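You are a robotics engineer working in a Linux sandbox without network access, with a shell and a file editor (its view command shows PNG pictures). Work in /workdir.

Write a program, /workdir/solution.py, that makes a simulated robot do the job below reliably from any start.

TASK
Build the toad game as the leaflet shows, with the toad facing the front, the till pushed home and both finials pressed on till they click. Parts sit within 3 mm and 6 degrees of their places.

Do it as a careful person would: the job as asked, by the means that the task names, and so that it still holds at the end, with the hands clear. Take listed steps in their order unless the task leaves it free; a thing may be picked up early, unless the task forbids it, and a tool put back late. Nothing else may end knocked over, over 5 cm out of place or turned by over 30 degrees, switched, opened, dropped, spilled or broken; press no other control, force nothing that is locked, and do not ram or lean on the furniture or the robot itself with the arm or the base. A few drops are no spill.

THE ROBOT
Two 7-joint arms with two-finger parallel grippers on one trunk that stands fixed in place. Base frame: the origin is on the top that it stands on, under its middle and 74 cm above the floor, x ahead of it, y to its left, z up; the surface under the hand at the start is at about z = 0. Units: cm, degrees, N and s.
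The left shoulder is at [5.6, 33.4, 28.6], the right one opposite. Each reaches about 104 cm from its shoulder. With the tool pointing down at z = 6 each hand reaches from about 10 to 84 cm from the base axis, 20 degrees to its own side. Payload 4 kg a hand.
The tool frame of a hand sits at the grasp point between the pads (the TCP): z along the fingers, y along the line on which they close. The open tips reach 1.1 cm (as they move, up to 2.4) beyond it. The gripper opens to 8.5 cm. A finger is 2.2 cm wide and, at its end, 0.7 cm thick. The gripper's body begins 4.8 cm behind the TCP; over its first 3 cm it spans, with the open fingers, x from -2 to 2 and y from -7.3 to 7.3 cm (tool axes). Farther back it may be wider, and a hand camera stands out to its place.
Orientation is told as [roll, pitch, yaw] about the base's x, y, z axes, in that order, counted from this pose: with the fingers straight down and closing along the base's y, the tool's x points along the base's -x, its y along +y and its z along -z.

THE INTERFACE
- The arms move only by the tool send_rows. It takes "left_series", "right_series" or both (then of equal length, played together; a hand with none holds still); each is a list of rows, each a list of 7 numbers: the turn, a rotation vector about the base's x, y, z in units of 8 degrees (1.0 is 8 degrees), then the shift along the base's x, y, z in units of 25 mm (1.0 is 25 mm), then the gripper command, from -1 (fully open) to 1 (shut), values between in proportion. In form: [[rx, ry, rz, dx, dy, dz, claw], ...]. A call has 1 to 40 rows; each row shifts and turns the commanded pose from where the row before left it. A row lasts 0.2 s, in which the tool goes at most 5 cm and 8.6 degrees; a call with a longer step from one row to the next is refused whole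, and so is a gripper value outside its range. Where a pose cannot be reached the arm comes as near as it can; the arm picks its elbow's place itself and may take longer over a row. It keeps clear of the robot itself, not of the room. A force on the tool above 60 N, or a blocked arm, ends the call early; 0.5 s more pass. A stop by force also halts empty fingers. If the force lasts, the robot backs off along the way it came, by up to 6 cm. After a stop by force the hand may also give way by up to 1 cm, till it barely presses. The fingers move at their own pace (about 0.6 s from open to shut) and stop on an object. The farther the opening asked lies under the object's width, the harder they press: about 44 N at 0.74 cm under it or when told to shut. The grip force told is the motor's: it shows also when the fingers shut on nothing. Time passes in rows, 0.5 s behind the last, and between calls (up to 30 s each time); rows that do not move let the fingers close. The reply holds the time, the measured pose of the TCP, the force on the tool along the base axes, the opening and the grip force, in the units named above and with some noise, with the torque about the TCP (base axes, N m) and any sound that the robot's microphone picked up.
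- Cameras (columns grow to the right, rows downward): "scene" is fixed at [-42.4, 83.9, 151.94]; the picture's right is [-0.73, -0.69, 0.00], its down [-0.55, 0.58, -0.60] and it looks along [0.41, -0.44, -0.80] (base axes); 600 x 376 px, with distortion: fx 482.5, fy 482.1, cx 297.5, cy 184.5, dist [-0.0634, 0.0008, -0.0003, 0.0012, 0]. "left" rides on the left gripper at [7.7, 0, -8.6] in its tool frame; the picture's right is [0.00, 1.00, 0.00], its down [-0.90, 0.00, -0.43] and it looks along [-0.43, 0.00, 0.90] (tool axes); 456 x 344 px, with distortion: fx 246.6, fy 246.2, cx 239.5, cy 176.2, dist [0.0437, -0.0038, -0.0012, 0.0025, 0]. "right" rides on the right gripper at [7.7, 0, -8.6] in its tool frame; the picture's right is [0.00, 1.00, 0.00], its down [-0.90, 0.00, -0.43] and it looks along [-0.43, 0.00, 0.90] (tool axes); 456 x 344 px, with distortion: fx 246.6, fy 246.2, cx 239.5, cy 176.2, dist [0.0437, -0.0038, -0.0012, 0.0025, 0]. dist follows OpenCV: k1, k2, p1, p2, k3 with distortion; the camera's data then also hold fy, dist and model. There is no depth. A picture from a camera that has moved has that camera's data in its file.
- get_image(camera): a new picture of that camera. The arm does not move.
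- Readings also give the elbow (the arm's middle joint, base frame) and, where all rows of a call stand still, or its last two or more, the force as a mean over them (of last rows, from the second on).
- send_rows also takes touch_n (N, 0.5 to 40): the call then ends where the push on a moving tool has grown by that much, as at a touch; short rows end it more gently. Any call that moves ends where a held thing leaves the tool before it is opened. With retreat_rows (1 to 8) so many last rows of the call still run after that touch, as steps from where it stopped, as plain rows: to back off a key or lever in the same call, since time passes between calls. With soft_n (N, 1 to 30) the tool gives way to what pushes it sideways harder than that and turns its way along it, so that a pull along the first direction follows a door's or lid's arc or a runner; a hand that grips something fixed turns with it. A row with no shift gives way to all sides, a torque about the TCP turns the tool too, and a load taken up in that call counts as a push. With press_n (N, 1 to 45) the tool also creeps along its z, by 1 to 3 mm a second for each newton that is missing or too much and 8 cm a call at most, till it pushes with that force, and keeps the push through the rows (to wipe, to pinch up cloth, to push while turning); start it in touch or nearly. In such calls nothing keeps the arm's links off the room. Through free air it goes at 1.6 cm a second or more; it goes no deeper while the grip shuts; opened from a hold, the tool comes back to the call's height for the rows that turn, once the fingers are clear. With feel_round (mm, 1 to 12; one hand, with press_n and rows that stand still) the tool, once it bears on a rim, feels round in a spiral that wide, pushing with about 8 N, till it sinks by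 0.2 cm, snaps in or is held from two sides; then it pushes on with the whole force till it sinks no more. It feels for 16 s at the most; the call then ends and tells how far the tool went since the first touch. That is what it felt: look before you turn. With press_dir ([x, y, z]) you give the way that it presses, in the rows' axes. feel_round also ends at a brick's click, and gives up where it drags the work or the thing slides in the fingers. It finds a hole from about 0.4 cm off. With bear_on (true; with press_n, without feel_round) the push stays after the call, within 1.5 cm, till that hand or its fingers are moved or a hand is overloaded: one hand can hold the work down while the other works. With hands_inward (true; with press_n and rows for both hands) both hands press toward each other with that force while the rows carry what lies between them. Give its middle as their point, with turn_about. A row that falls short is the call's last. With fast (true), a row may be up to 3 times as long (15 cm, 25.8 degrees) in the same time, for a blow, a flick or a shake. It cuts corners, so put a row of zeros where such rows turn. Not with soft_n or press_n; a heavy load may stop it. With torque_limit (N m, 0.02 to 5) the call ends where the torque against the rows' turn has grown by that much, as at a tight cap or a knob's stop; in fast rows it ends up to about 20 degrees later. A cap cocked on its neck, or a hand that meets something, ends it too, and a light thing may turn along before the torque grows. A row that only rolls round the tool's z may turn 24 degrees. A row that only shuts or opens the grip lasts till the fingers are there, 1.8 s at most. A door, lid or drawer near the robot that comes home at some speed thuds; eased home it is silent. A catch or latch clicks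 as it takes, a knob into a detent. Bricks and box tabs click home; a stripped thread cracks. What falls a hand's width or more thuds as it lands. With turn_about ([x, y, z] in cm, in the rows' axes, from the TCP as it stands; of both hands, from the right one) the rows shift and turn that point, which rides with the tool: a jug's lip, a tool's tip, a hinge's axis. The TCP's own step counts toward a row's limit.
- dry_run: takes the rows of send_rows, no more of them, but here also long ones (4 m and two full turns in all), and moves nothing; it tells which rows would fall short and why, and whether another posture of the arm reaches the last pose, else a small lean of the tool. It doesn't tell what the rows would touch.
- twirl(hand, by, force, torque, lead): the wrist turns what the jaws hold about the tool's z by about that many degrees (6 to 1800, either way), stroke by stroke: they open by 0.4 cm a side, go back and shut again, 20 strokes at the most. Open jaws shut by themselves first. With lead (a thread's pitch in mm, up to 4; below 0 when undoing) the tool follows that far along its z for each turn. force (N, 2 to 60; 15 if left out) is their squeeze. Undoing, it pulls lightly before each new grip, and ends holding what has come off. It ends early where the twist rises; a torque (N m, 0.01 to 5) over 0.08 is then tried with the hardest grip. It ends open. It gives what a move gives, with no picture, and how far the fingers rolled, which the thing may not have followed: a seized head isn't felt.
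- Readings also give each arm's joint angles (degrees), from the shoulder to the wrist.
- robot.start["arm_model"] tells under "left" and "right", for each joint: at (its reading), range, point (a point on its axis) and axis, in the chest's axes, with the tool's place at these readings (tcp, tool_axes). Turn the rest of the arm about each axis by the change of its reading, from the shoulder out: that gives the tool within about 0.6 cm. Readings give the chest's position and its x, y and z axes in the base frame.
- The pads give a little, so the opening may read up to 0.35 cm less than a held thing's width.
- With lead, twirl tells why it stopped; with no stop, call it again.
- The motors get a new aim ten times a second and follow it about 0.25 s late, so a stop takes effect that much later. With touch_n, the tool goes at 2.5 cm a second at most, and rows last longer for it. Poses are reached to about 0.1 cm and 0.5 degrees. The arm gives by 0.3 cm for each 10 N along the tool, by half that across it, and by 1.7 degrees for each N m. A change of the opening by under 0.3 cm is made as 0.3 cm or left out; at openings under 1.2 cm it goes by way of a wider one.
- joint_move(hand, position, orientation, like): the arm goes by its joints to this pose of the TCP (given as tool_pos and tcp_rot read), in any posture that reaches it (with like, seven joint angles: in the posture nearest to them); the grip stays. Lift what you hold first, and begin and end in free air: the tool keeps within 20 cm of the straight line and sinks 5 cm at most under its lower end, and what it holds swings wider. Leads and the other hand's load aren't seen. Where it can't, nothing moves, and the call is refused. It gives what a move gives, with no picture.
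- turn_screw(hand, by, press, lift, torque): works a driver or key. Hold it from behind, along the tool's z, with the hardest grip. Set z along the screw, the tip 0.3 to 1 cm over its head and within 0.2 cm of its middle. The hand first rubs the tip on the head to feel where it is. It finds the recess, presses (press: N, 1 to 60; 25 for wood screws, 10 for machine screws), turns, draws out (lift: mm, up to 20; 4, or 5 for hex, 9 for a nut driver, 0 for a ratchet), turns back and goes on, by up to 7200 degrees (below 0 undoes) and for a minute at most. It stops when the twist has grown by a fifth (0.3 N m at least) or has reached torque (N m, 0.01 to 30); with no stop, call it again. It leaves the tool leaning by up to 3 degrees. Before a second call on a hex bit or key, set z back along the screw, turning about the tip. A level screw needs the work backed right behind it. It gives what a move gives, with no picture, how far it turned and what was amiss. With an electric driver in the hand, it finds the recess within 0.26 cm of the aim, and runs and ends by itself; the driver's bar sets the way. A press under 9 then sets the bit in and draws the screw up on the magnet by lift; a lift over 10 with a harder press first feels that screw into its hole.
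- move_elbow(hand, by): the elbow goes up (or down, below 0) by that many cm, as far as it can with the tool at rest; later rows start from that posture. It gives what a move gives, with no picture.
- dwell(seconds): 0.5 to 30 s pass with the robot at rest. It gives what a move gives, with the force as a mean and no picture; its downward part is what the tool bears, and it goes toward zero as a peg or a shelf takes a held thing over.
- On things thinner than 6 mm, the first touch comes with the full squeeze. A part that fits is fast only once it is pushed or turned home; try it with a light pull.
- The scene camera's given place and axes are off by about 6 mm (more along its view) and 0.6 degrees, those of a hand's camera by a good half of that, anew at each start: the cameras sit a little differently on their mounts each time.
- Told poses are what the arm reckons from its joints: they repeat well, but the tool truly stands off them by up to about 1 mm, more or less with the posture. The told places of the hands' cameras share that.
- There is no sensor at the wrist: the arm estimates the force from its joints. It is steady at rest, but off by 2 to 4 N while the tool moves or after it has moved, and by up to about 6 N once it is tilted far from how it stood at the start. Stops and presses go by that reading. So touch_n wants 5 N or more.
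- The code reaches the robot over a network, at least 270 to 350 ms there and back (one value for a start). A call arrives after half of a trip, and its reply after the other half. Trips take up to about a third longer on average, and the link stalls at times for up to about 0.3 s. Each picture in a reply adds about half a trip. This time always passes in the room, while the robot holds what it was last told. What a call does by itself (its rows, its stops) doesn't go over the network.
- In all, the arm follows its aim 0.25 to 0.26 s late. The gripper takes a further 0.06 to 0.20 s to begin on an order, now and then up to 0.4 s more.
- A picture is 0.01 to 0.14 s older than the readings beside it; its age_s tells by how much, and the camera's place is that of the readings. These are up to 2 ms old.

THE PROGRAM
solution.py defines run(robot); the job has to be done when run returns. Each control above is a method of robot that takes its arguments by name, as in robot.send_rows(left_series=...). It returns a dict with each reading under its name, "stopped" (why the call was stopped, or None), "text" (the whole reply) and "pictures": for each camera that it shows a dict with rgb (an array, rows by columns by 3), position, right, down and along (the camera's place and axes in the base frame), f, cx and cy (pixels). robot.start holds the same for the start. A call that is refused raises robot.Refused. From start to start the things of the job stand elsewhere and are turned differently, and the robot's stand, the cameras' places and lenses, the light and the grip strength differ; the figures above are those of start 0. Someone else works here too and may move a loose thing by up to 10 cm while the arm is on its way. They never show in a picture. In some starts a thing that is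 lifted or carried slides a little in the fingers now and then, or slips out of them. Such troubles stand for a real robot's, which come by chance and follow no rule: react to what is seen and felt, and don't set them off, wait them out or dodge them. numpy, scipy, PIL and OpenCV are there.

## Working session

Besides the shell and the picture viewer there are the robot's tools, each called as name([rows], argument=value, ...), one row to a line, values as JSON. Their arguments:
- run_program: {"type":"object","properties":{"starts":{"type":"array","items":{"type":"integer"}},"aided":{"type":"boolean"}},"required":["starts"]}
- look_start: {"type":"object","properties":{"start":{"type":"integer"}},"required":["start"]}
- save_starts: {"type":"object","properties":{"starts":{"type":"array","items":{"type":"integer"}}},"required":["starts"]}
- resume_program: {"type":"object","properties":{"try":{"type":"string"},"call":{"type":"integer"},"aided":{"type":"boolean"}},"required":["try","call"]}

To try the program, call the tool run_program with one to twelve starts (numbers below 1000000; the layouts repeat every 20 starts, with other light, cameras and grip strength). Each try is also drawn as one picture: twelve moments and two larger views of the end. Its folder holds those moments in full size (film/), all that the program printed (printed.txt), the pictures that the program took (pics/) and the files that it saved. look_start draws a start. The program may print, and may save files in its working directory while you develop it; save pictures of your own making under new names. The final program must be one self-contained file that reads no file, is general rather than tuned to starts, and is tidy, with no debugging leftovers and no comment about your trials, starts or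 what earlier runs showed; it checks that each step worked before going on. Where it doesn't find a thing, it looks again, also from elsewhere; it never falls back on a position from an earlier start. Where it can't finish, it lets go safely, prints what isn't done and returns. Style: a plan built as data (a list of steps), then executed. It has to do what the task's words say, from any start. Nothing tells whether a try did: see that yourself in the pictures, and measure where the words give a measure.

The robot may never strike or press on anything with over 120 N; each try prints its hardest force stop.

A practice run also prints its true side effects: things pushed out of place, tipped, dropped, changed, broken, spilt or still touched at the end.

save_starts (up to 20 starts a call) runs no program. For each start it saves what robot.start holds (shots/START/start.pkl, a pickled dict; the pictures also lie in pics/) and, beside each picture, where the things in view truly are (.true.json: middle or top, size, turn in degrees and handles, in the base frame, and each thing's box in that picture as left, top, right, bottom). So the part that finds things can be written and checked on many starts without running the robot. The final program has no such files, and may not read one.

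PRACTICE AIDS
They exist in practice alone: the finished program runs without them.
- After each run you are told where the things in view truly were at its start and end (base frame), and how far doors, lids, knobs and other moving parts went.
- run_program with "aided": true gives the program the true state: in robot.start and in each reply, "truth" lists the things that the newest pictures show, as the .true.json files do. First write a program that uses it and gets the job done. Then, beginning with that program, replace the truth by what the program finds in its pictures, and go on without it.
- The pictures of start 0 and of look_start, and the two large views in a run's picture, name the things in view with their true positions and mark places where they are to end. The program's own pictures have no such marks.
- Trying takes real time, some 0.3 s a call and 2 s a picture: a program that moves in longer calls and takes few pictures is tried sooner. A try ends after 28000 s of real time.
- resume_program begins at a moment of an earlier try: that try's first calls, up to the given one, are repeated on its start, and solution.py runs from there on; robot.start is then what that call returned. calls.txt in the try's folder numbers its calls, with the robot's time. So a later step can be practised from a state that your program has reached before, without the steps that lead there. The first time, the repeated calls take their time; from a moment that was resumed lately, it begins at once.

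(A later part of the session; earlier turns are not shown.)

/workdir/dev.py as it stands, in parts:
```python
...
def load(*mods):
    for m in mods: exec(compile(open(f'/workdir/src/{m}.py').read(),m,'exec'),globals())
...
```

```bash
cd /workdir; cat lib1.py ex1.py; cat m3.py
```

```text
import pickle,time
MOUNT=shift(7.7,0,-8.6); MOUNT[:3,:3]=np.array([[0,1,0],[-.903,0,-.43],[-.43,0,.903]]).T
def pose_of(d,side):
    T=shift(d[side+'_tool_pos']); T[:3,:3]=Rotation.from_euler('xyz',d[side+'_tcp_rot'],degrees=True).as_matrix(); return T@DOWN
class Arm:
    def __init__(s,robot,side):
        d=robot.start; s.r=robot; s.side=side; s.g=-1; s.read(d); s.aim=s.T.copy()
        chest=shift(d['chest position']); chest[:3,:3]=np.array(d['chest axes']).T
        s.c=Chain(d['arm_model'][side],chest)
    def read(s,d):
        s.d=d; s.T=pose_of(d,s.side); s.q=np.array(d[s.side+'_joint angles']); return d
    def jump(s,T):
        qs=s.c.postures(T)
        if not qs: print('no ik',T[:3,3]); return None
        t=time.time()
        try: d=s.read(s.r.joint_move(hand=s.side,position=T[:3,3].tolist(),orientation=Rotation.from_matrix((T@DOWN)[:3,:3]).as_euler('xyz',degrees=True).tolist(),like=qs[0].tolist()))
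        except s.r.Refused as e: print('refused',e); return None
        print('jump',d['clock'],np.round(apart(s.T,T),2),qs[0].round(),s.q,d['stopped']); s.aim=T; return d
    def go(s,T,v=3,w=8,hold=0,**k):
        dp=T[:3,3]-s.aim[:3,3]; rv=rotvec(T@inv(s.aim)); n=int(max(1,np.ceil(length(dp)/v),np.ceil(length(rv)/w)))
        rows=[[*map(float,rv/n/8),*map(float,dp/n/2.5),s.g]]*n+[[0]*6+[s.g]]*hold
        d=s.read(s.r.send_rows(**{s.side+'_series':rows},**k)); s.aim=T if not d['stopped'] else s.T; return d
    def grip(s,gap):
        s.g=float(np.clip(1-2*gap/8.5,-1,1)); d=s.go(s.aim,hold=2); return d
    def snap(s,name,other=None):
        d=s.r.get_image(camera=s.side); d['last']=s.r.dwell(seconds=.5) if other else s.d
        d['last'].pop('pictures',0); pickle.dump(d,open(name+'.pkl','wb'))
def vantage(target,az,tilt,dist,v=-.25):
    T=turn(Z,az)@turn(Y,25.5+np.degrees(np.arctan(v))-tilt)@DOWN
    T[:3,3]=np.array(target)-apply(T@MOUNT,dist*unit([0,v,1])); return T
def look(a,target,az,tilt,dist,name,v=-.25,other=None,safe=26):
    T=vantage(target,az,tilt,dist,v)
    if a.aim[2,3]<safe-.1: a.go(shift(0,0,safe-a.aim[2,3])@a.aim)
    if a.jump(shift(0,0,max(0,safe-T[2,3]))@T) is None: return
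    a.go(T,hold=2); a.snap(name,other)
def tip(g): return np.sqrt(5.75 ** 2 - (g / 2 - 0.57) ** 2) - 3.3
def rep(a,m):
    d=a.d; s=a.side
    print(f"{d['clock']:.0f} {m}",d[s+'_tool_pos'],'F',d[s+'_ft_force'],'gap',d[s+'_finger_gap'],d[s+'_gripper_force'],'q',a.q.round().astype(int).tolist(),d['stopped'] or '',[l for l in d['text'].split('\n') if l.split(':')[0] not in KEYS and 'joints allow' not in l])
def travel(a,T):
    qs=a.c.postures(T); q=min(qs,key=a.c.strain)
    swing=align(a.aim[:3,2],T[:3,2]); mid=swing@a.aim; mid[:3,3]=T[:3,3]
    qm=a.c.follow(mid,a.q,relax=False); 
    roll=rotvec(inv(mid)@T)[2]; sg=a.c.axes[6]@a.c.tool[:3,2]
    want=(q[6]-(qm[6] if qm is not None else a.q[6]))*sg
    roll+=360*np.round((want-roll)/360)
    n=int(max(1,np.ceil(apart(a.aim,mid)[0]/4.5),np.ceil((apart(a.aim,mid)[1]+abs(roll))/8)))
    P=[blend(a.aim,mid,i/n)@turn(Z,roll*i/n) for i in range(n+1)]
    rows=[[*map(float,rotvec(v@inv(u))/8),*map(float,(v-u)[:3,3]/2.5),a.g] for u,v in zip(P,P[1:])]
    for i in range(0,n,40): a.read(a.r.send_rows(**{a.side+'_series':rows[i:i+40]}))
    a.aim=T; rep(a,f'travel want {q.round().astype(int).tolist()}')
    if apart(a.T,T)[0]>.5 or apart(a.T,T)[1]>2: a.aim=a.T; a.jump(T)
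def up(T,z): T=T.copy(); T[2,3]=z; return T
def run(robot):
    global KEYS; KEYS=set(robot.start)
    a=Arm(robot,'right'); l=Arm(robot,'left')
    travel(l,shift(35,48,30)@turn(Z,90)@DOWN)
    a.go(a.aim@turn(Z,60),w=20); rep(a,'roll'); a.go(a.aim@turn(Z,-60),w=8); rep(a,'roll back')
    CR=shift(30.06,13.94,0)@turn(Z,174.7); CL=shift(30.2,14.08,0)@turn(Z,174.7)
    def job(a,o,name,P,G,width,goal,lift,show=(),press=None):
        T=P@G; travel(a,up(T,27)); a.grip(width+1.6); a.go(shift(0,0,5)@T); a.go(T,v=1.5,touch_n=8); rep(a,name+' at'); a.grip(0); rep(a,'grip'); a.snap(name+'_held0')
        a.go(up(T,27)); rep(a,'lift')
        if show:
            S=np.array([38,5,34.]); 
            V=vantage(S-[0,0,.5],-90 if a.side=='right' else 90,88,show[0],v=-.2)
            travel(a,shift(S)@turn(Z,show[1])@DOWN); travel(o,V)
            for y in show[1:]:
                travel(a,shift(S)@turn(Z,y)@DOWN); o.snap(f'{name}_show{y}',1)
            travel(o,shift(35,48 if a.side=='right' else -48,32)@turn(Z,90 if a.side=='right' else -90)@DOWN)
        T=goal@G; travel(a,up(T,max(27,T[2,3]+lift+2))); a.go(shift(0,0,lift)@T,hold=2); rep(a,'hover'); a.snap(name+'_hover')
        a.go(shift(0,0,-.5)@T,v=.25,touch_n=7); rep(a,f'down (want z {T[2,3]:.2f})')
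        a.read(robot.dwell(seconds=.5)); rep(a,'dwell')
        if press: a.go(a.aim,hold=10,press_n=press); rep(a,'press'); a.aim=a.T
        a.grip(width+1.2); a.go(up(a.aim,27)); a.snap(name+'_done'); rep(a,'done')
        print([t for t in robot.get_image(camera='scene')['truth'] if name[:4] in t['name'] or 'cab' in t['name']])
    job(a,l,'toad',shift(35.75,-7.5,.8)@turn(Z,39),shift(0,0,.8+tip(3.6))@turn(Z,90)@DOWN,3.6,CR@shift(0,2.6,6.5),1.5,(19,0,45,-45,90))
    job(a,l,'mill',shift(42.42,-6.08,1.9)@turn(Z,-90),shift(0,0,-.7+tip(5.4))@turn(Z,90)@DOWN,5.4,CR@shift(0,-4.6,8.85),2.2,(19,0))
    job(a,l,'bridge',shift(36.63,-13.22,.8),shift(0,0,2+tip(1.4))@DOWN,1.4,CR@shift(6,-4.2,6.5),1.5)
    job(l,a,'back',shift(34.05,44.55,.8),shift(0,0,5.3+tip(.8))@turn(Z,180)@DOWN,.8,CL@shift(0,7.9,7),9,(26,0))
    job(l,a,'side',shift(34.05,39.05,.8),shift(0,0,2.5+tip(.8))@turn(Z,180)@DOWN,.8,CL@shift(9.9,0,7)@turn(Z,90),9,(24,0))
    job(a,l,'finial',shift(42.88,-14.55,.8),shift(0,0,.2+tip(2.4))@DOWN,2.4,CR@shift(9.9,7.9,15)@turn(Z,90),1.6,(18,90),press=40)
    job(a,l,'till',shift(26.2,-11.35,.8)@turn(Z,179)@shift(0,-1.7,0),shift(0,-1.85,.5+tip(1.5))@turn(Z,90)@DOWN,1.5,CR@shift(0,-24,.8),1,(22,0,90))
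from dev import *
from scipy.optimize import least_squares
def calib(vs,T0):
    x=np.zeros(10+6*len(vs))
    def state(x):
        return T0@shift(x[0],x[1],0)@turn(Z,x[2]),[v.told@small_motion(x[3:9]+x[10+6*i:16+6*i]) for i,v in enumerate(vs)]
    e=CABINET.edges
    for L in (6,4,2,1.5):
        T,cams=state(x); obs=[]
        for v,c in zip(vs,cams):
            v.pose=c; k=contour(CABINET,T,v); k=k[e.colours[k]!='brass']; k=k[(e.points[k,2]>6.9)]
            P=apply(T,e.points[k]); uv=v.project(P); t=unit(v.project(apply(T,e.points[k]+.01*e.tangents[k]))-uv); n=np.c_[t[:,1],-t[:,0]]
            s=np.arange(-L,L+.01,.25); Q=uv[:,None]+s[None,:,None]*n[:,None]; im=cv2.GaussianBlur(v.light,(0,0),.6)
            gr=length(sample(im,Q+.6*n[:,None])-sample(im,Q-.6*n[:,None])); j=gr.argmax(1)
            ok=(j>0)&(j<len(s)-1)&(gr.max(1)>.03)&(uv[:,0]>6)&(uv[:,0]<450)&(uv[:,1]>6)&(uv[:,1]<205); j=np.clip(j,1,len(s)-2); i=np.arange(len(j))
            d=s[j]+.125*(gr[i,j-1]-gr[i,j+1])/(gr[i,j-1]-2*gr[i,j]+gr[i,j+1]-1e-12)
            obs.append((e.points[k][ok],(uv+d[:,None]*n)[ok],n[ok]))
        def res(x):
            T,cams=state(x)
            return np.concatenate([((v.project(apply(T,P),c)-q)*n).sum(1) for v,c,(P,q,n) in zip(vs,cams,obs)]+[x[3:9]/.3*.15,x[9:]/.04*.3])
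        x=least_squares(res,x,loss='cauchy',f_scale=.3,max_nfev=8).x
    T,cams=state(x)
    print(T[:3,3].round(3),heading(T[:3,0]).round(2),x[3:9].round(3),np.median(abs(res(x))).round(3))
    for v,c in zip(vs,cams): v.pose=c
    print(x[10:].reshape(-1,6).round(3))
    return T,small_motion(x[3:9])
if __name__=='__main__':
    r='runs/004_start0'; T0=shift(30.15,14,0)@turn(Z,175)
    vs=[VW(r,f'rcal{i}') for i in range(6)]
    T,cal=calib(vs,T0)
    C=pickle.load(open('tmp/cal0.pkl','rb'))
    ls=[VW(r,f'front{i}',small_motion(C['cal'])) for i in range(3)]+[VW('runs/003_start0',n) for n in ('cab_top0','cab_top1','cab_obl1','cab_cl0','cab_cl3','cab_post1','rack0')]
    T2,cal2=calib(ls,T0)
    pickle.dump(dict(T=T,right=cal,left=cal2,Tl=T2,cams={v.name:v.pose for v in ls+vs}),open('tmp/cal1.pkl','wb'))
    import geo
    ims=[]
    for n in range(3):
        g=geo.V(r,f'front{n}'); g.R=ls[n].pose[:3,:3]; g.t=ls[n].pose[:3,3]
        ims.append(geo.panel(g,apply(T2,[0,-9,0]),T2[:3,0],Z,(-7,7),(-.5,7.5),.022,.5,.55))
    geo.mosaic([ims,[crop(v,[(CABINET,T)],apply(T,[0,0,9]),15,630) for v in (vs[4],vs[5])]+[crop(ls[1],[(CABINET,T2)],apply(T2,[0,0,7]),15,630)]],'tmp/a.png')
```

View /workdir/start0/pics/000_scene.png

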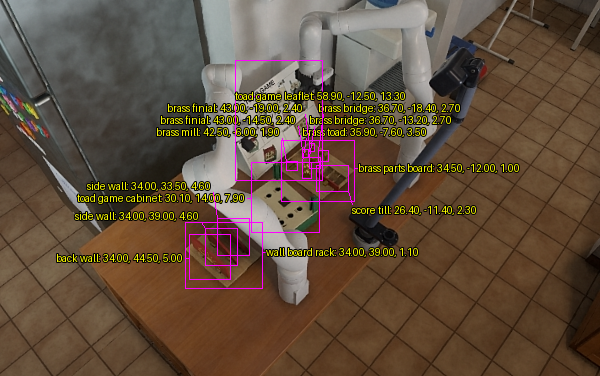

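```bash
cd /workdir; cat /tmp/all.txt | head -150; cat shots/0/pics/*scene*.true.json | head -c 3000; ls runs/003_start0 runs/004_start0 runs/005_start0
```

```text
--- 0 [39.34, 23.8, 36.82] [43.05, -16.15, 29.84] [-42.4   83.9  151.94] (344, 456, 3) 246.6 239.5 176.2 [0.01, -0.01, 28.58]
    toad game cabinet [30.1, 14.0, 7.9] [22.0, 18.0, 15.8] 175.0 0 
    back wall [34.0, 44.5, 5.0] [18.8, 0.8, 8.3] 0.0 0 
    side wall [34.0, 39.0, 4.6] [14.8, 0.8, 7.6] 0.0 0 
    side wall [34.0, 33.5, 4.6] [14.8, 0.8, 7.6] 0.0 0 
    brass toad [35.9, -7.6, 3.5] [3.6, 4.3, 5.4] 39.0 0 
    brass mill [42.5, -6.0, 1.9] [5.4, 2.9, 2.9] -90.0 45 
    brass bridge [36.7, -13.2, 2.7] [4.2, 1.4, 3.8] 0.0 0 
    brass bridge [36.7, -18.4, 2.7] [4.2, 1.4, 3.8] 0.0 0 
    score till [26.4, -11.4, 2.3] [11.2, 8.6, 3.0] 179.0 0 
    brass finial [43.0, -14.5, 2.4] [2.4, 2.4, 3.2] -90.0 0 
    brass finial [43.0, -19.0, 2.4] [2.4, 2.4, 3.2] -90.0 0 
    toad game leaflet [58.9, -12.5, 13.3] [42.0, 19.3, 26.5] -88.0 0 
    brass parts board [34.5, -12.0, 1.0] [20.0, 23.0, 2.0] -90.0 0 
    wall board rack [34.0, 39.0, 1.1] [17.0, 22.0, 2.2] -90.0 0 
--- 1 [41.73, 19.24, 34.76] [47.46, -26.66, 30.77] [-20.59 -98.63  83.47] (344, 456, 3) 246.6 239.5 176.2 [0.0, -0.0, 28.58]
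    toad game cabinet [37.2, 11.1, 7.9] [22.0, 18.0, 15.8] 4.0 0 
    back wall [34.0, 39.5, 5.0] [18.8, 0.8, 8.3] 0.0 0 
    side wall [34.0, 34.0, 4.6] [14.8, 0.8, 7.6] 0.0 0 
    side wall [34.0, 28.5, 4.6] [14.8, 0.8, 7.6] 0.0 0 
    brass toad [36.6, -10.9, 3.5] [3.6, 4.3, 5.4] -86.0 0 
    brass mill [43.0, -10.5, 1.9] [5.4, 2.9, 2.9] -86.0 45 
    brass bridge [37.7, -18.1, 2.7] [4.2, 1.4, 3.8] 4.0 0 
    brass bridge [38.1, -23.3, 2.7] [4.2, 1.4, 3.8] 4.0 0 
    score till [29.0, -17.5, 2.3] [11.2, 8.6, 3.0] -86.0 0 
    brass finial [44.1, -18.9, 2.4] [2.4, 2.4, 3.2] -86.0 0 
    brass finial [44.4, -23.4, 2.4] [2.4, 2.4, 3.2] -86.0 0 
    toad game leaflet [60.9, -22.7, 13.3] [42.0, 19.3, 26.5] -90.0 0 
    brass parts board [35.5, -17.0, 1.0] [20.0, 23.0, 2.0] -86.0 0 
    wall board rack [34.0, 34.0, 1.1] [17.0, 22.0, 2.2] -90.0 0 
--- 2 [39.42, 23.62, 29.44] [44.03, -13.22, 30.18] [ -57.52 -156.54  143.9 ] (344, 456, 3) 246.6 239.5 176.2 [0.02, -0.0, 28.57]
    toad game cabinet [24.7, 15.4, 7.9] [22.0, 18.0, 15.8] -174.0 0 
    back wall [29.0, 44.5, 5.0] [18.8, 0.8, 8.3] 0.0 0 
    side wall [29.0, 39.0, 4.6] [14.8, 0.8, 7.6] 0.0 0 
    side wall [29.0, 33.5, 4.6] [14.8, 0.8, 7.6] 0.0 0 
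    brass toad [30.9, -6.3, 3.5] [3.6, 4.3, 5.4] -92.0 0 
    brass mill [37.3, -6.5, 1.9] [5.4, 2.9, 2.9] -92.0 45 
    brass bridge [31.3, -13.5, 2.7] [4.2, 1.4, 3.8] -2.0 0 
    brass bridge [32.0, -20.1, 2.7] [4.2, 1.4, 3.8] 42.0 0 
    score till [22.7, -12.1, 2.3] [11.2, 8.6, 3.0] -92.0 0 
    brass finial [37.4, -12.4, 1.9] [2.4, 2.4, 3.2] 163.0 101 
    brass finial [37.5, -19.5, 2.4] [2.4, 2.4, 3.2] -92.0 0 
    toad game leaflet [57.1, -19.0, 13.3] [42.0, 19.3, 26.5] -88.0 0 
    brass parts board [29.2, -12.3, 1.0] [20.0, 23.0, 2.0] -92.0 0 
    wall board rack [29.0, 39.0, 1.1] [17.0, 22.0, 2.2] -90.0 0 
--- 3 [42.91, 16.51, 28.2] [46.82, -27.64, 30.27] [-4.07 53.42 92.35] (344, 456, 3) 246.6 239.5 176.2 [0.01, -0.01, 28.58]
    toad game cabinet [37.0, 8.6, 7.9] [22.0, 18.0, 15.8] -15.0 0 
    back wall [34.0, 39.5, 5.0] [18.8, 0.8, 8.3] 0.0 0 
    side wall [34.0, 34.0, 4.6] [14.8, 0.8, 7.6] 0.0 0 
    side wall [34.0, 28.5, 4.6] [14.8, 0.8, 7.6] 0.0 0 
    brass toad [36.1, -11.0, 3.5] [3.6, 4.3, 5.4] -90.0 0 
    brass mill [42.5, -11.0, 1.9] [5.4, 2.9, 2.9] -90.0 45 
    brass bridge [36.7, -18.2, 2.7] [4.2, 1.4, 3.8] 0.0 0 
    brass bridge [35.2, -25.5, 2.7] [4.2, 1.4, 3.8] -11.0 0 
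    score till [25.9, -15.6, 2.3] [11.2, 8.6, 3.0] 102.0 0 
    brass finial [41.8, -18.1, 1.9] [2.4, 2.4, 3.2] -98.0 101 
    brass finial [43.0, -24.0, 2.4] [2.4, 2.4, 3.2] -90.0 0 
    toad game leaflet [59.9, -27.3, 13.3] [42.0, 19.3, 26.5] -90.0 0 
    brass parts board [34.5, -17.0, 1.0] [20.0, 23.0, 2.0] -90.0 0 
    wall board rack [34.0, 34.0, 1.1] [17.0, 22.0, 2.2] -90.0 0 
--- 4 [36.09, 10.68, 35.13] [36.6, -27.91, 32.92] [-28.29 -95.88  80.41] (344, 456, 3) 246.6 239.5 176.2 [-0.0, 0.03, 28.58]
    toad game cabinet [29.3, 4.8, 7.9] [22.0, 18.0, 15.8] 173.0 0 
    back wall [34.0, 34.5, 5.0] [18.8, 0.8, 8.3] 0.0 0 
    side wall [34.0, 29.0, 4.6] [14.8, 0.8, 7.6] 0.0 0 
    side wall [34.0, 23.5, 4.6] [14.8, 0.8, 7.6] 0.0 0 
    brass toad [36.9, -15.6, 3.5] [3.6, 4.3, 5.4] -89.0 0 
    brass mill [43.3, -15.4, 1.9] [5.4, 2.9, 2.9] -89.0 45 
    brass bridge [37.7, -22.8, 2.7] [4.2, 1.4, 3.8] 1.0 0 
    brass bridge [37.8, -28.0, 2.7] [4.2, 1.4, 3.8] 1.0 0 
    score till [29.0, -21.8, 2.3] [11.2, 8.6, 3.0] -89.0 0 
    brass finial [44.0, -23.9, 2.4] [2.4, 2.4, 3.2] -89.0 0 
    brass finial [44.1, -28.4, 2.4] [2.4, 2.4, 3.2] -89.0 0 
    brass parts board [35.5, -21.6, 1.0] [20.0, 23.0, 2.0] -89.0 0 
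    toad game leaflet [59.6, -22.7, 13.3] [42.0, 19.3, 26.5] -91.0 0 
    wall board rack [34.0, 29.0, 1.1] [17.0, 22.0, 2.2] -90.0 0 
--- 5 [36.49, 9.16, 35.83] [37.79, -26.35, 37.32] [-57.49  80.48 145.24] (344, 456, 3) 246.6 239.5 176.2 [-0.0, 0.01, 28.59]
    toad game cabinet [30.9, 6.6, 7.9] [22.0, 18.0, 15.8] -166.0 0 
    back wall [29.0, 39.5, 5.0] [18.8, 0.8, 8.3] 0.0 0 
    side wall [29.0, 34.0, 4.6] [14.8, 0.8, 7.6] 0.0 0 
    side wall [29.0, 28.5, 4.6] [14.8, 0.8, 7.6] 0.0 0 
    brass toad [31.4, -12.9, 3.5] [3.6, 4.3, 5.4] -81.0 0 
    brass mill [37.5, -11.0, 1.9] [5.4, 2.9, 2.9] -90.0 45 
    brass bridge [33.5, -18.5, 2.7] [4.2, 1.4, 3.8] -121.0 0 
    brass bridge [31.7, -23.4, 2.7] [4.2, 1.4, 3.8] 0.0 0 
    score till [23.0, -17.0, 2.3] [11.2, 8.6, 3.0] -90.0 0 
    brass finial [38.0, -19.5, 2.4] [2.4, 2.4, 3.2] -90.0 0 
    brass finial [38.0, -24.0, 2.4] [2.4, 2.4, 3.2] -90.0 0 
    toad game leaflet [55.7, -22.8, 13.3] [42.0, 19.3, 26.5] -89.0 0 
    brass parts board [29.5, -17.0, 1.0] [20.0, 23.0, 2.0] -90.0 0 
    wall board rack [29.0, 34.0, 1.1] [17.0, 22.0, 2.2] -90.0 0 
--- 6 [43.94, 13.83, 28.17] [45.04, -30.44, 30.03] [ -9.03 -45.9   91.68] (344, 456, 3) 246.6 239.5 176.2 [0.02, -0.01, 28.57]
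    toad game cabinet [32.1, 9.0, 7.9] [22.0, 18.0, 15.8] 178.0 0 
    back wall [34.0, 34.5, 5.0] [18.8, 0.8, 8.3] 0.0 0 
    side wall [34.0, 29.0, 4.6] [14.8, 0.8, 7.6] 0.0 0 
    side wall [34.0, 23.5, 4.6] [14.8, 0.8, 7.6] 0.0 0 
    brass toad [37.7, -16.8, 3.5] [3.6, 4.3, 5.4] -95.0 0 
    brass mill [44.1, -17.4, 1.9] [5.4, 2.9, 2.9] -95.0 45 
    brass bridge [37.7, -24.0, 2.7] [4.2, 1.4, 3.8] -5.0 0 
    brass bridge [36.9, -27.0, 2.7] [4.2, 1.4, 3.8] -175.0 0 
    score till [29.1, -22.0, 2.3] [11.2, 8.6, 3.0] -95.0 0 
    brass finial [43.8, -25.9, 2.4] [2.4, 2.4, 3.2] -95.0 0 
    brass finial [43.4, -30.4, 2.4] [2.4, 2.4, 3.2] -95.0 0 
    toad game leaflet [61.3, -24.8, 13.3] [42.0, 19.3, 26.5] -91.0 0 
    brass parts board [35.6, -22.6, 1.0] [20.0, 23.0, 2.0] -95.0 0 
    wall board rack [34.0, 29.0, 1.1] [17.0, 22.0, 2.2] -90.0 0 
--- 7 [36.51, 8.96, 37.09] [44.69, -41.1, 30.02] [-29.55 -92.08 154.19] (344, 456, 3) 246.6 239.5 176.2 [-0.0, -0.0, 28.58]
    toad game cabinet [33.1, 4.6, 7.9] [22.0, 18.0, 15.8] -153.0 0 
    back wall [34.0, 34.5, 5.0] [18.8, 0.8, 8.3] 0.0 0 
    side wall [34.0, 29.0, 4.6] [14.8, 0.8, 7.6] 0.0 0 
    side wall [34.0, 23.5, 4.6] [14.8, 0.8, 7.6] 0.0 0 
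    brass toad [36.1, -16.0, 3.5] [3.6, 4.3, 5.4] -90.0 0 
    brass mill [42.5, -16.0, 1.9] [5.4, 2.9, 2.9] -90.0 45 
    brass bridge [29.4, -30.1, 2.7] [4.2, 1.4, 3.8] 176.0 0 
    brass bridge [36.5, -22.6, 2.7] [4.2, 1.4, 3.8] -130.0 0 
    score till [28.0, -22.0, 2.3] [11.2, 8.6, 3.0] -90.0 0 
    brass finial [43.8, -21.5, 1.9] [2.4, 2.4, 3.2] 26.0 101 
    brass finial [43.0, -29.0, 2.4] [2.4, 2.4, 3.2] -90.0 0 
    toad game leaflet [60.9, -30.2, 13.3] [42.0, 19.3, 26.5] -86.0 0 
    brass parts board [34.5, -22.0, 1.0] [20.0, 23.0, 2.0] -90.0 0 
    wall board rack [34.0, 29.0, 1.1] [17.0, 22.0, 2.2] -90.0 0 
--- 8 [53.71, 8.41, 28.51] [36.76, -27.67, 34.38] [ -7.43 -96.03 101.71] (344, 456, 3) 246.6 239.5 176.2 [0.0, 0.01, 28.58]
    toad game cabinet [31.3, 6.6, 7.9] [22.0, 18.0, 15.8] -93.0 0 
    back wall [34.0, 34.5, 5.0] [18.8, 0.8, 8.3] 0.0 0 
    side wall [34.0, 29.0, 4.6] [14.8, 0.8, 7.6] 0.0 0 
    side wall [34.0, 23.5, 4.6] [14.8, 0.8, 7.6] 0.0 0 
    brass toad [35.4, -16.9, 3.5] [3.6, 4.3, 5.4] -91.0 0 
    brass mill [41.8, -17.0, 1.9] [5.4, 2.9, 2.9] -91.0 45 
    brass bridge [35.9, -24.1, 2.7] [4.2, 1.4, 3.8] -1.0 0 
    brass bridge [35.8, -29.3, 2.7] [4.2, 1.4, 3.8] -1.0 0 
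    score till [27.2, -22.7, 2.3] [11.2, 8.6, 3.0] -91.0 0 
    brass finial [42.2, -25.5, 2.4] [2.4, 2.4, 3.2] -91.0 0 
    brass finial [42.1, -30.0, 2.4] [2.4, 2.4, 3.2] -91.0 0 
    brass parts board [33.7, -22.8, 1.0] [20.0, 23.0, 2.0] -91.0 0 
    toad game leaflet [60.2, -30.5, 13.3] [42.0, 19.3, 26.5] -95.0 0 
    wall board rack [34.0, 29.0, 1.1] [17.0, 22.0, 2.2] -90.0 0 
--- 9 [36.93, 7.24, 35.12] [42.08, -34.51, 30.9] [ -48.92 -123.94  106.1 ] (344, 456, 3) 246.6 239.5 176.2 [0.01, -0.02, 28.57]
    toad game cabinet [31.9, 0.4, 7.9] [22.0, 18.0, 15.8] 5.0 0 
    back wall [29.0, 34.5, 5.0] [18.8, 0.8, 8.3] 0.0 0 
    side wall [29.0, 29.0, 4.6] [14.8, 0.8, 7.6] 0.0 0 
    side wall [29.0, 23.5, 4.6] [14.8, 0.8, 7.6] 0.0 0 
    brass toad [31.1, -16.0, 3.5] [3.6, 4.3, 5.4] -90.0 0 
    brass mill [37.5, -16.0, 1.9] [5.4, 2.9, 2.9] -90.0 45 
    brass bridge [33.4, -23.2, 2.7] [4.2, 1.4, 3.8] 108.0 0 
    brass bridge [31.7, -28.4, 2.7] [4.2, 1.4, 3.8] 0.0 0 
    score till [23.0, -22.0, 2.3] [11.2, 8.6, 3.0] -90.0 0 
    brass finial [37.5, -26.5, 1.9] [2.4, 2.4, 3.2] -159.0 101 
    brass finial [37.7, -30.6, 2.0] [2.4, 2.4, 3.2] 55.0 94 
    toad game leaflet [56.3, -22.2, 13.3] [42.0, 19.3, 26.5] -89.0 0 
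    brass parts board [29.5, -22.0, 1.0] [20.0, 23.0, 2.0] -90.0 0 
    wall board rack [29.0, 29.0, 1.1] [17.0, 22.0, 2.2] -90.0 0 
{"time_s": 0.0, "things": [{"name": "toad game cabinet", "centre": [30.1, 14.0, 7.9], "size": [22.0, 18.0, 15.8], "yaw": 175.0, "tilt": 0, "foot_top_z": [0.0, 15.8], "box": [251, 162, 319, 232]}, {"name": "back wall", "centre": [34.0, 44.5, 5.0], "size": [18.8, 0.8, 8.3], "yaw": 0.0, "tilt": 0, "foot_top_z": [0.8, 9.1], "box": [189, 234, 230, 279]}, {"name": "side wall", "centre": [34.0, 39.0, 4.6], "size": [14.8, 0.8, 7.6], "yaw": 0.0, "tilt": 0, "foot_top_z": [0.8, 8.4], "box": [205, 228, 237, 265]}, {"name": "side wall", "centre": [34.0, 33.5, 4.6], "size": [14.8, 0.8, 7.6], "yaw": 0.0, "tilt": 0, "foot_top_z": [0.8, 8.4], "box": [217, 218, 249, 255]}, {"name": "brass toad", "centre": [35.9, -7.6, 3.5], "size": [3.6, 4.3, 5.4], "yaw": 39.0, "tilt": 0, "foot_top_z": [0.8, 6.2], "box": [302, 162, 311, 178]}, {"name": "brass mill", "centre": [42.5, -6.0, 1.9], "size": [5.4, 2.9, 2.9], "yaw": -90.0, "tilt": 45, "foot_top_z": [-0.2, 3.9], "box": [286, 161, 297, 170]}, {"name": "brass bridge", "centre": [36.7, -13.2, 2.7], "size": [4.2, 1.4, 3.8], "yaw": 0.0, "tilt": 0, "foot_top_z": [0.8, 4.6], "box": [309, 157, 320, 168]}, {"name": "brass bridge", "centre": [36.7, -18.4, 2.7], "size": [4.2, 1.4, 3.8], "yaw": 0.0, "tilt": 0, "foot_top_z": [0.8, 4.6], "box": [318, 150, 328, 161]}, {"name": "score till", "centre": [26.4, -11.4, 2.3], "size": [11.2, 8.6, 3.0], "yaw": 179.0, "tilt": 0, "foot_top_z": [0.8, 3.8], "box": [316, 165, 348, 191]}, {"name": "brass finial", "centre": [43.0, -14.5, 2.4], "size": [2.4, 2.4, 3.2], "yaw": -90.0, "tilt": 0, "foot_top_z": [0.8, 4.0], "box": [302, 149, 308, 157]}, {"name": "brass finial", "centre": [43.0, -19.0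, 2.4], "size": [2.4, 2.4, 3.2], "yaw": -90.0, "tilt": 0, "foot_top_z": [0.8, 4.0], "box": [309, 143, 314, 151]}, {"name": "toad game leaflet", "centre": [58.9, -12.5, 13.3], "size": [42.0, 19.3, 26.5], "yaw": -88.0, "tilt": 0, "foot_top_z": [0.0, 26.5], "box": [235, 60, 322, 180]}, {"name": "brass parts board", "centre": [34.5, -12.0, 1.0], "size": [20.0, 23.0, 2.0], "yaw": -90.0, "tilt": 0, "foot_top_z": [0.0, 2.0], "box": [281, 140, 354, 201]}, {"name": "wall board rack", "centre": [34.0, 39.0, 1.1], "size": [17.0, 22.0, 2.2], "yaw": -90.0, "tilt": 0, "foot_top_z": [0.0, 2.2], "box": [185, 222, 262, 288]}]}runs/003_start0:
board0.pkl
board1.pkl
board2.pkl
board3.pkl
board4.pkl
board5.pkl
cab_back.pkl
cab_cl0.pkl
cab_cl1.pkl
cab_cl2.pkl
cab_cl3.pkl
cab_obl1.pkl
cab_obl2.pkl
cab_post0.pkl
cab_post1.pkl
cab_post2.pkl
cab_post3.pkl
cab_top0.pkl
cab_top1.pkl
calls.txt
film
film.png
pics
printed.txt
rack0.pkl
rack1.pkl
rack2.pkl
rack3.pkl
rack4.pkl
solution.py

runs/004_start0:
brass0.pkl
brass1.pkl
brass2.pkl
brass3.pkl
brass4.pkl
brass5.pkl
brass6.pkl
brass7.pkl
calls.txt
film
film.png
front0.pkl
front1.pkl
front2.pkl
grip_0_85.pkl
grip_90_0.pkl
grip_90_1.pkl
grip_90_2.5.pkl
grip_90_5.pkl
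grip_90_85.pkl
grip_far0.pkl
grip_far90.pkl
pics
printed.txt
rcal0.pkl
rcal1.pkl
rcal2.pkl
rcal3.pkl
rcal4.pkl
rcal5.pkl
solution.py
till0.pkl
till1.pkl
till2.pkl
till3.pkl
till4.pkl

runs/005_start0:
back_done.pkl
back_held0.pkl
back_hover.pkl
back_show0.pkl
bridge_done.pkl
bridge_held0.pkl
bridge_hover.pkl
calls.txt
film
film.png
finial_done.pkl
finial_held0.pkl
finial_hover.pkl
finial_show90.pkl
mill_done.pkl
mill_held0.pkl
mill_hover.pkl
mill_show0.pkl
pics
printed.txt
side_done.pkl
side_held0.pkl
side_hover.pkl
side_show0.pkl
solution.py
till_held0.pkl
till_show0.pkl
till_show90.pkl
toad_done.pkl
toad_held0.pkl
toad_hover.pkl
toad_show-45.pkl
toad_show0.pkl
toad_show45.pkl
toad_show90.pkl
```

```bash
cd /workdir; sed -n 151,400p /tmp/all.txt | cut -c1-110 | sed 's/\[2.4, 2.4, 3.2\]//; s/\[4.2, 1.4, 3.8\]//; s/\[14.8, 0.8, 7.6\]//' | grep -v "side wall\|back wall"; cat viz.py; cat runs/005_start0/calls.txt | head -30
```

```text
--- 10 [45.91, 2.92, 36.57] [46.19, -40.29, 34.87] [-63.21 -97.43 125.64] (344, 456, 3) 246.6 239.5 176.2 [0.0
    toad game cabinet [31.1, -0.6, 7.9] [22.0, 18.0, 15.8] 174.0 0 
    brass toad [35.4, -22.6, 3.5] [3.6, 4.3, 5.4] -82.0 0 
    brass mill [41.8, -21.7, 1.9] [5.4, 2.9, 2.9] -82.0 45 
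    brass bridge [37.0, -29.6, 2.7]  8.0 0 
    brass bridge [37.7, -34.8, 2.7]  8.0 0 
    score till [28.2, -29.6, 2.3] [11.2, 8.6, 3.0] -82.0 0 
    brass finial [43.4, -30.1, 2.4]  -82.0 0 
    brass finial [44.0, -34.5, 2.4]  -82.0 0 
    toad game leaflet [60.7, -28.8, 13.3] [42.0, 19.3, 26.5] -91.0 0 
    brass parts board [34.7, -28.7, 1.0] [20.0, 23.0, 2.0] -82.0 0 
    wall board rack [34.0, 24.0, 1.1] [17.0, 22.0, 2.2] -90.0 0 
--- 11 [45.98, -0.08, 37.3] [37.26, -26.97, 33.7] [ 14.25 -83.24  63.82] (344, 456, 3) 246.6 239.5 176.2 [-0.0
    toad game cabinet [36.6, -0.8, 7.9] [22.0, 18.0, 15.8] 96.0 0 
    brass toad [37.4, -20.7, 3.5] [3.6, 4.3, 5.4] -91.0 0 
    brass mill [43.8, -20.7, 1.9] [5.4, 2.9, 2.9] -91.0 45 
    brass bridge [37.9, -27.9, 2.7]  -1.0 0 
    brass bridge [37.8, -33.1, 2.7]  -1.0 0 
    score till [29.2, -26.6, 2.3] [11.2, 8.6, 3.0] -91.0 0 
    brass finial [44.2, -29.2, 2.4]  -91.0 0 
    brass finial [44.1, -33.7, 2.4]  -91.0 0 
    brass parts board [35.7, -26.6, 1.0] [20.0, 23.0, 2.0] -91.0 0 
    toad game leaflet [61.1, -26.2, 13.3] [42.0, 19.3, 26.5] -90.0 0 
--- 12 [54.27, 3.48, 32.09] [41.64, -47.24, 29.63] [-23.72 -96.32 150.88] (344, 456, 3) 246.6 239.5 176.2 [0.0
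    toad game cabinet [21.8, -0.2, 7.9] [22.0, 18.0, 15.8] -92.0 0 
    brass toad [31.9, -21.4, 3.5] [3.6, 4.3, 5.4] -96.0 0 
    brass mill [38.2, -22.0, 1.9] [5.4, 2.9, 2.9] -96.0 45 
    brass bridge [31.8, -28.6, 2.7]  -6.0 0 
    brass bridge [31.2, -33.8, 2.7]  -6.0 0 
    score till [23.2, -26.5, 2.3] [11.2, 8.6, 3.0] -96.0 0 
    brass finial [37.3, -27.0, 1.9]  132.0 101 
    brass finial [38.9, -32.1, 1.9]  -11.0 101 
    toad game leaflet [56.4, -31.3, 13.3] [42.0, 19.3, 26.5] -92.0 0 
    brass parts board [29.7, -27.2, 1.0] [20.0, 23.0, 2.0] -96.0 0 
--- 13 [53.81, 7.67, 29.4] [41.92, -34.64, 30.17] [ -5.4  -47.32  93.07] (344, 456, 3) 246.6 239.5 176.2 [-0.0
    toad game cabinet [34.5, 4.2, 7.9] [22.0, 18.0, 15.8] 33.0 0 
    brass toad [37.9, -16.1, 3.5] [3.6, 4.3, 5.4] -90.0 0 
    brass mill [44.3, -16.1, 1.9] [5.4, 2.9, 2.9] -90.0 45 
    brass bridge [38.5, -23.3, 2.7]  0.0 0 
    brass bridge [38.5, -28.5, 2.7]  0.0 0 
    score till [27.9, -22.2, 2.3] [11.2, 8.6, 3.0] -62.0 0 
    brass finial [44.8, -24.6, 2.4]  -90.0 0 
    brass finial [44.8, -29.1, 2.4]  -90.0 0 
    toad game leaflet [60.8, -26.3, 13.3] [42.0, 19.3, 26.5] -90.0 0 
    brass parts board [36.3, -22.1, 1.0] [20.0, 23.0, 2.0] -90.0 0 
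    wall board rack [34.0, 29.0, 1.1] [17.0, 22.0, 2.2] -90.0 0 
--- 14 [45.99, -0.42, 38.17] [45.18, -49.76, 37.0] [ -4.97 -61.73  92.8 ] (344, 456, 3) 246.6 239.5 176.2 [-0.
    toad game cabinet [30.7, -1.0, 7.9] [22.0, 18.0, 15.8] -167.0 0 
    brass toad [31.9, -21.1, 3.5] [3.6, 4.3, 5.4] -88.0 0 
    brass mill [38.3, -20.9, 1.9] [5.4, 2.9, 2.9] -88.0 45 
    brass bridge [32.7, -28.3, 2.7]  2.0 0 
    brass bridge [32.9, -33.5, 2.7]  2.0 0 
    score till [24.0, -27.3, 2.3] [11.2, 8.6, 3.0] -88.0 0 
    brass finial [39.1, -29.4, 2.4]  -88.0 0 
    brass finial [39.2, -33.9, 2.4]  -88.0 0 
    toad game leaflet [55.6, -27.2, 13.3] [42.0, 19.3, 26.5] -91.0 0 
--- 15 [54.01, 6.18, 32.99] [37.22, -27.0, 34.58] [ -1.65 -16.32 105.46] (344, 456, 3) 246.6 239.5 176.2 [-0.0
    toad game cabinet [32.2, 4.3, 7.9] [22.0, 18.0, 15.8] -21.0 0 
    brass toad [36.9, -17.3, 3.5] [3.6, 4.3, 5.4] -90.0 0 
    brass mill [43.3, -17.4, 1.9] [5.4, 2.9, 2.9] -90.0 45 
    brass bridge [37.4, -24.5, 2.7]  0.0 0 
    brass bridge [37.4, -29.7, 2.7]  0.0 0 
    score till [26.9, -24.3, 2.3] [11.2, 8.6, 3.0] 10.0 0 
    brass finial [43.7, -25.9, 2.4]  -90.0 0 
    brass finial [44.8, -32.0, 2.1]  -80.0 91 
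    brass parts board [35.2, -23.3, 1.0] [20.0, 23.0, 2.0] -90.0 0 
    toad game leaflet [60.1, -27.4, 13.3] [42.0, 19.3, 26.5] -96.0 0 
    wall board rack [34.0, 29.0, 1.1] [17.0, 22.0, 2.2] -90.0 0 
--- 16 [44.62, 11.09, 27.95] [37.11, -27.21, 37.61] [-37.75  78.48  96.18] (344, 456, 3) 246.6 239.5 176.2 [0.
    toad game cabinet [28.8, 2.0, 7.9] [22.0, 18.0, 15.8] 180.0 0 
    brass toad [36.1, -15.8, 3.5] [3.6, 4.3, 5.4] -92.0 0 
    brass mill [42.5, -16.0, 1.9] [5.4, 2.9, 2.9] -92.0 45 
    brass bridge [37.6, -21.1, 2.7]  -109.0 0 
    brass bridge [36.2, -28.2, 2.7]  -2.0 0 
    score till [25.6, -21.7, 2.3] [11.2, 8.6, 3.0] -58.0 0 
    brass finial [42.6, -24.5, 2.4]  -92.0 0 
    brass finial [42.4, -29.0, 2.4]  -92.0 0 
    wall board rack [34.0, 29.0, 1.1] [17.0, 22.0, 2.2] -90.0 0 
    toad game leaflet [60.5, -29.9, 13.3] [42.0, 19.3, 26.5] -88.0 0 
    brass parts board [34.2, -21.7, 1.0] [20.0, 23.0, 2.0] -92.0 0 
--- 17 [45.77, 4.25, 38.03] [34.38, -30.51, 35.81] [  5.82 -90.33  65.39] (344, 456, 3) 246.6 239.5 176.2 [-0.
    toad game cabinet [30.8, -1.7, 7.9] [22.0, 18.0, 15.8] -95.0 0 
    brass toad [36.1, -21.0, 3.5] [3.6, 4.3, 5.4] -90.0 0 
    brass mill [42.5, -21.0, 1.9] [5.4, 2.9, 2.9] -90.0 45 
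    brass bridge [38.2, -27.3, 2.7]  -6.0 0 
    brass bridge [36.7, -33.4, 2.7]  0.0 0 
    score till [28.0, -27.0, 2.3] [11.2, 8.6, 3.0] -90.0 0 
    brass finial [43.0, -29.5, 2.4]  -90.0 0 
    brass finial [43.0, -34.0, 2.4]  -90.0 0 
    brass parts board [34.5, -27.0, 1.0] [20.0, 23.0, 2.0] -90.0 0 
    toad game leaflet [58.8, -36.6, 13.3] [42.0, 19.3, 26.5] -91.0 0 
    wall board rack [34.0, 24.0, 1.1] [17.0, 22.0, 2.2] -90.0 0 
--- 18 [51.23, 30.76, 28.93] [43.28, -15.45, 35.81] [-24.79  93.16 153.34] (344, 456, 3) 246.6 239.5 176.2 [-0
    toad game cabinet [34.3, 14.5, 7.9] [22.0, 18.0, 15.8] -96.0 0 
    brass toad [37.5, -7.0, 3.5] [3.6, 4.3, 5.4] -93.0 0 
    brass mill [43.9, -7.3, 1.9] [5.4, 2.9, 2.9] -93.0 45 
    brass bridge [36.9, -13.5, 2.7]  79.0 0 
    brass bridge [37.5, -19.5, 2.7]  -3.0 0 
    score till [29.1, -12.7, 2.3] [11.2, 8.6, 3.0] -93.0 0 
    brass finial [44.0, -15.9, 2.4]  -93.0 0 
    brass finial [43.8, -20.3, 2.4]  -93.0 0 
    toad game leaflet [61.0, -18.5, 13.3] [42.0, 19.3, 26.5] -92.0 0 
    wall board rack [34.0, 39.0, 1.1] [17.0, 22.0, 2.2] -90.0 0 
    brass parts board [35.6, -13.0, 1.0] [20.0, 23.0, 2.0] -93.0 0 
--- 19 [45.97, -0.86, 35.95] [41.34, -47.61, 32.73] [  0.17 -87.79  66.32] (344, 456, 3) 246.6 239.5 176.2 [-0
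    toad game cabinet [25.5, -5.5, 7.9] [22.0, 18.0, 15.8] -116.0 0 
    brass toad [37.0, -26.2, 3.5] [3.6, 4.3, 5.4] -92.0 0 
    brass mill [43.4, -26.5, 1.9] [5.4, 2.9, 2.9] -92.0 45 
    brass bridge [37.3, -33.4, 2.7]  -2.0 0 
    brass bridge [37.4, -36.8, 2.7]  -7.0 0 
    score till [28.7, -31.9, 2.3] [11.2, 8.6, 3.0] -92.0 0 
    brass finial [42.8, -32.9, 1.9]  -84.0 101 
    brass finial [43.0, -50.0, 1.1]  -60.0 101 
    toad game leaflet [60.0, -31.6, 13.3] [42.0, 19.3, 26.5] -90.0 0 
    brass parts board [35.2, -32.1, 1.0] [20.0, 23.0, 2.0] -92.0 0 
    wall board rack [34.0, 19.0, 1.1] [17.0, 22.0, 2.2] -90.0 0 
import pickle,cv2,numpy as np,sys
def P(run,n):
    d=pickle.load(open(f'{run}/{n}.pkl','rb')); return list(d['pictures'].values())[0]
def sheet(run,names,out,cols=2,z=2,gamma=0.75,rows_keep=344):
    ims=[]
    for n in names:
        im=cv2.cvtColor(P(run,n)['rgb'],cv2.COLOR_RGB2BGR)[:rows_keep]
        im=(255*(im/255.)**gamma).astype(np.uint8)
        im=cv2.resize(im,None,fx=z,fy=z,interpolation=cv2.INTER_CUBIC)
        cv2.putText(im,n,(5,20),0,.6,(0,255,255),2); ims.append(im)
    while len(ims)%cols: ims.append(ims[0]*0)
    cv2.imwrite(out,np.vstack([np.hstack(ims[i:i+cols]) for i in range(0,len(ims),cols)]))
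1 3.1 s send_rows
2 4.8 s send_rows
3 7.3 s send_rows
4 14.0 s send_rows
5 15.8 s send_rows
6 18.1 s send_rows
7 21.0 s send_rows
8 22.8 s send_rows
9 23.2 s get_image
10 26.0 s send_rows
11 32.7 s send_rows
12 40.0 s send_rows
13 41.0 s send_rows
14 41.4 s get_image
15 43.0 s dwell
16 45.1 s send_rows
17 45.4 s get_image
18 47.0 s dwell
19 50.2 s send_rows
20 50.6 s get_image
21 52.1 s dwell
22 58.8 s send_rows
23 59.2 s get_image
24 60.8 s dwell
25 68.0 s send_rows
26 73.3 s send_rows
27 75.8 s send_rows
28 76.2 s get_image
29 78.9 s send_rows
30 80.2 s dwell
```

```bash
cd /workdir; cat > tmp/s1.py <<'E'
import pickle,cv2,numpy as np
ims=[]
for s in range(20):
    d=pickle.load(open(f'shots/{s}/start.pkl','rb'))
    im=np.ascontiguousarray(d['pictures']['right']['rgb'][...,::-1]); cv2.putText(im,str(s),(5,20),0,.7,(0,255,255),2); ims.append(im)
cv2.imwrite('tmp/a.png',np.vstack([np.hstack(ims[i:i+4]) for i in range(0,20,4)]))
E
python tmp/s1.py
```

```text
(no output)
```

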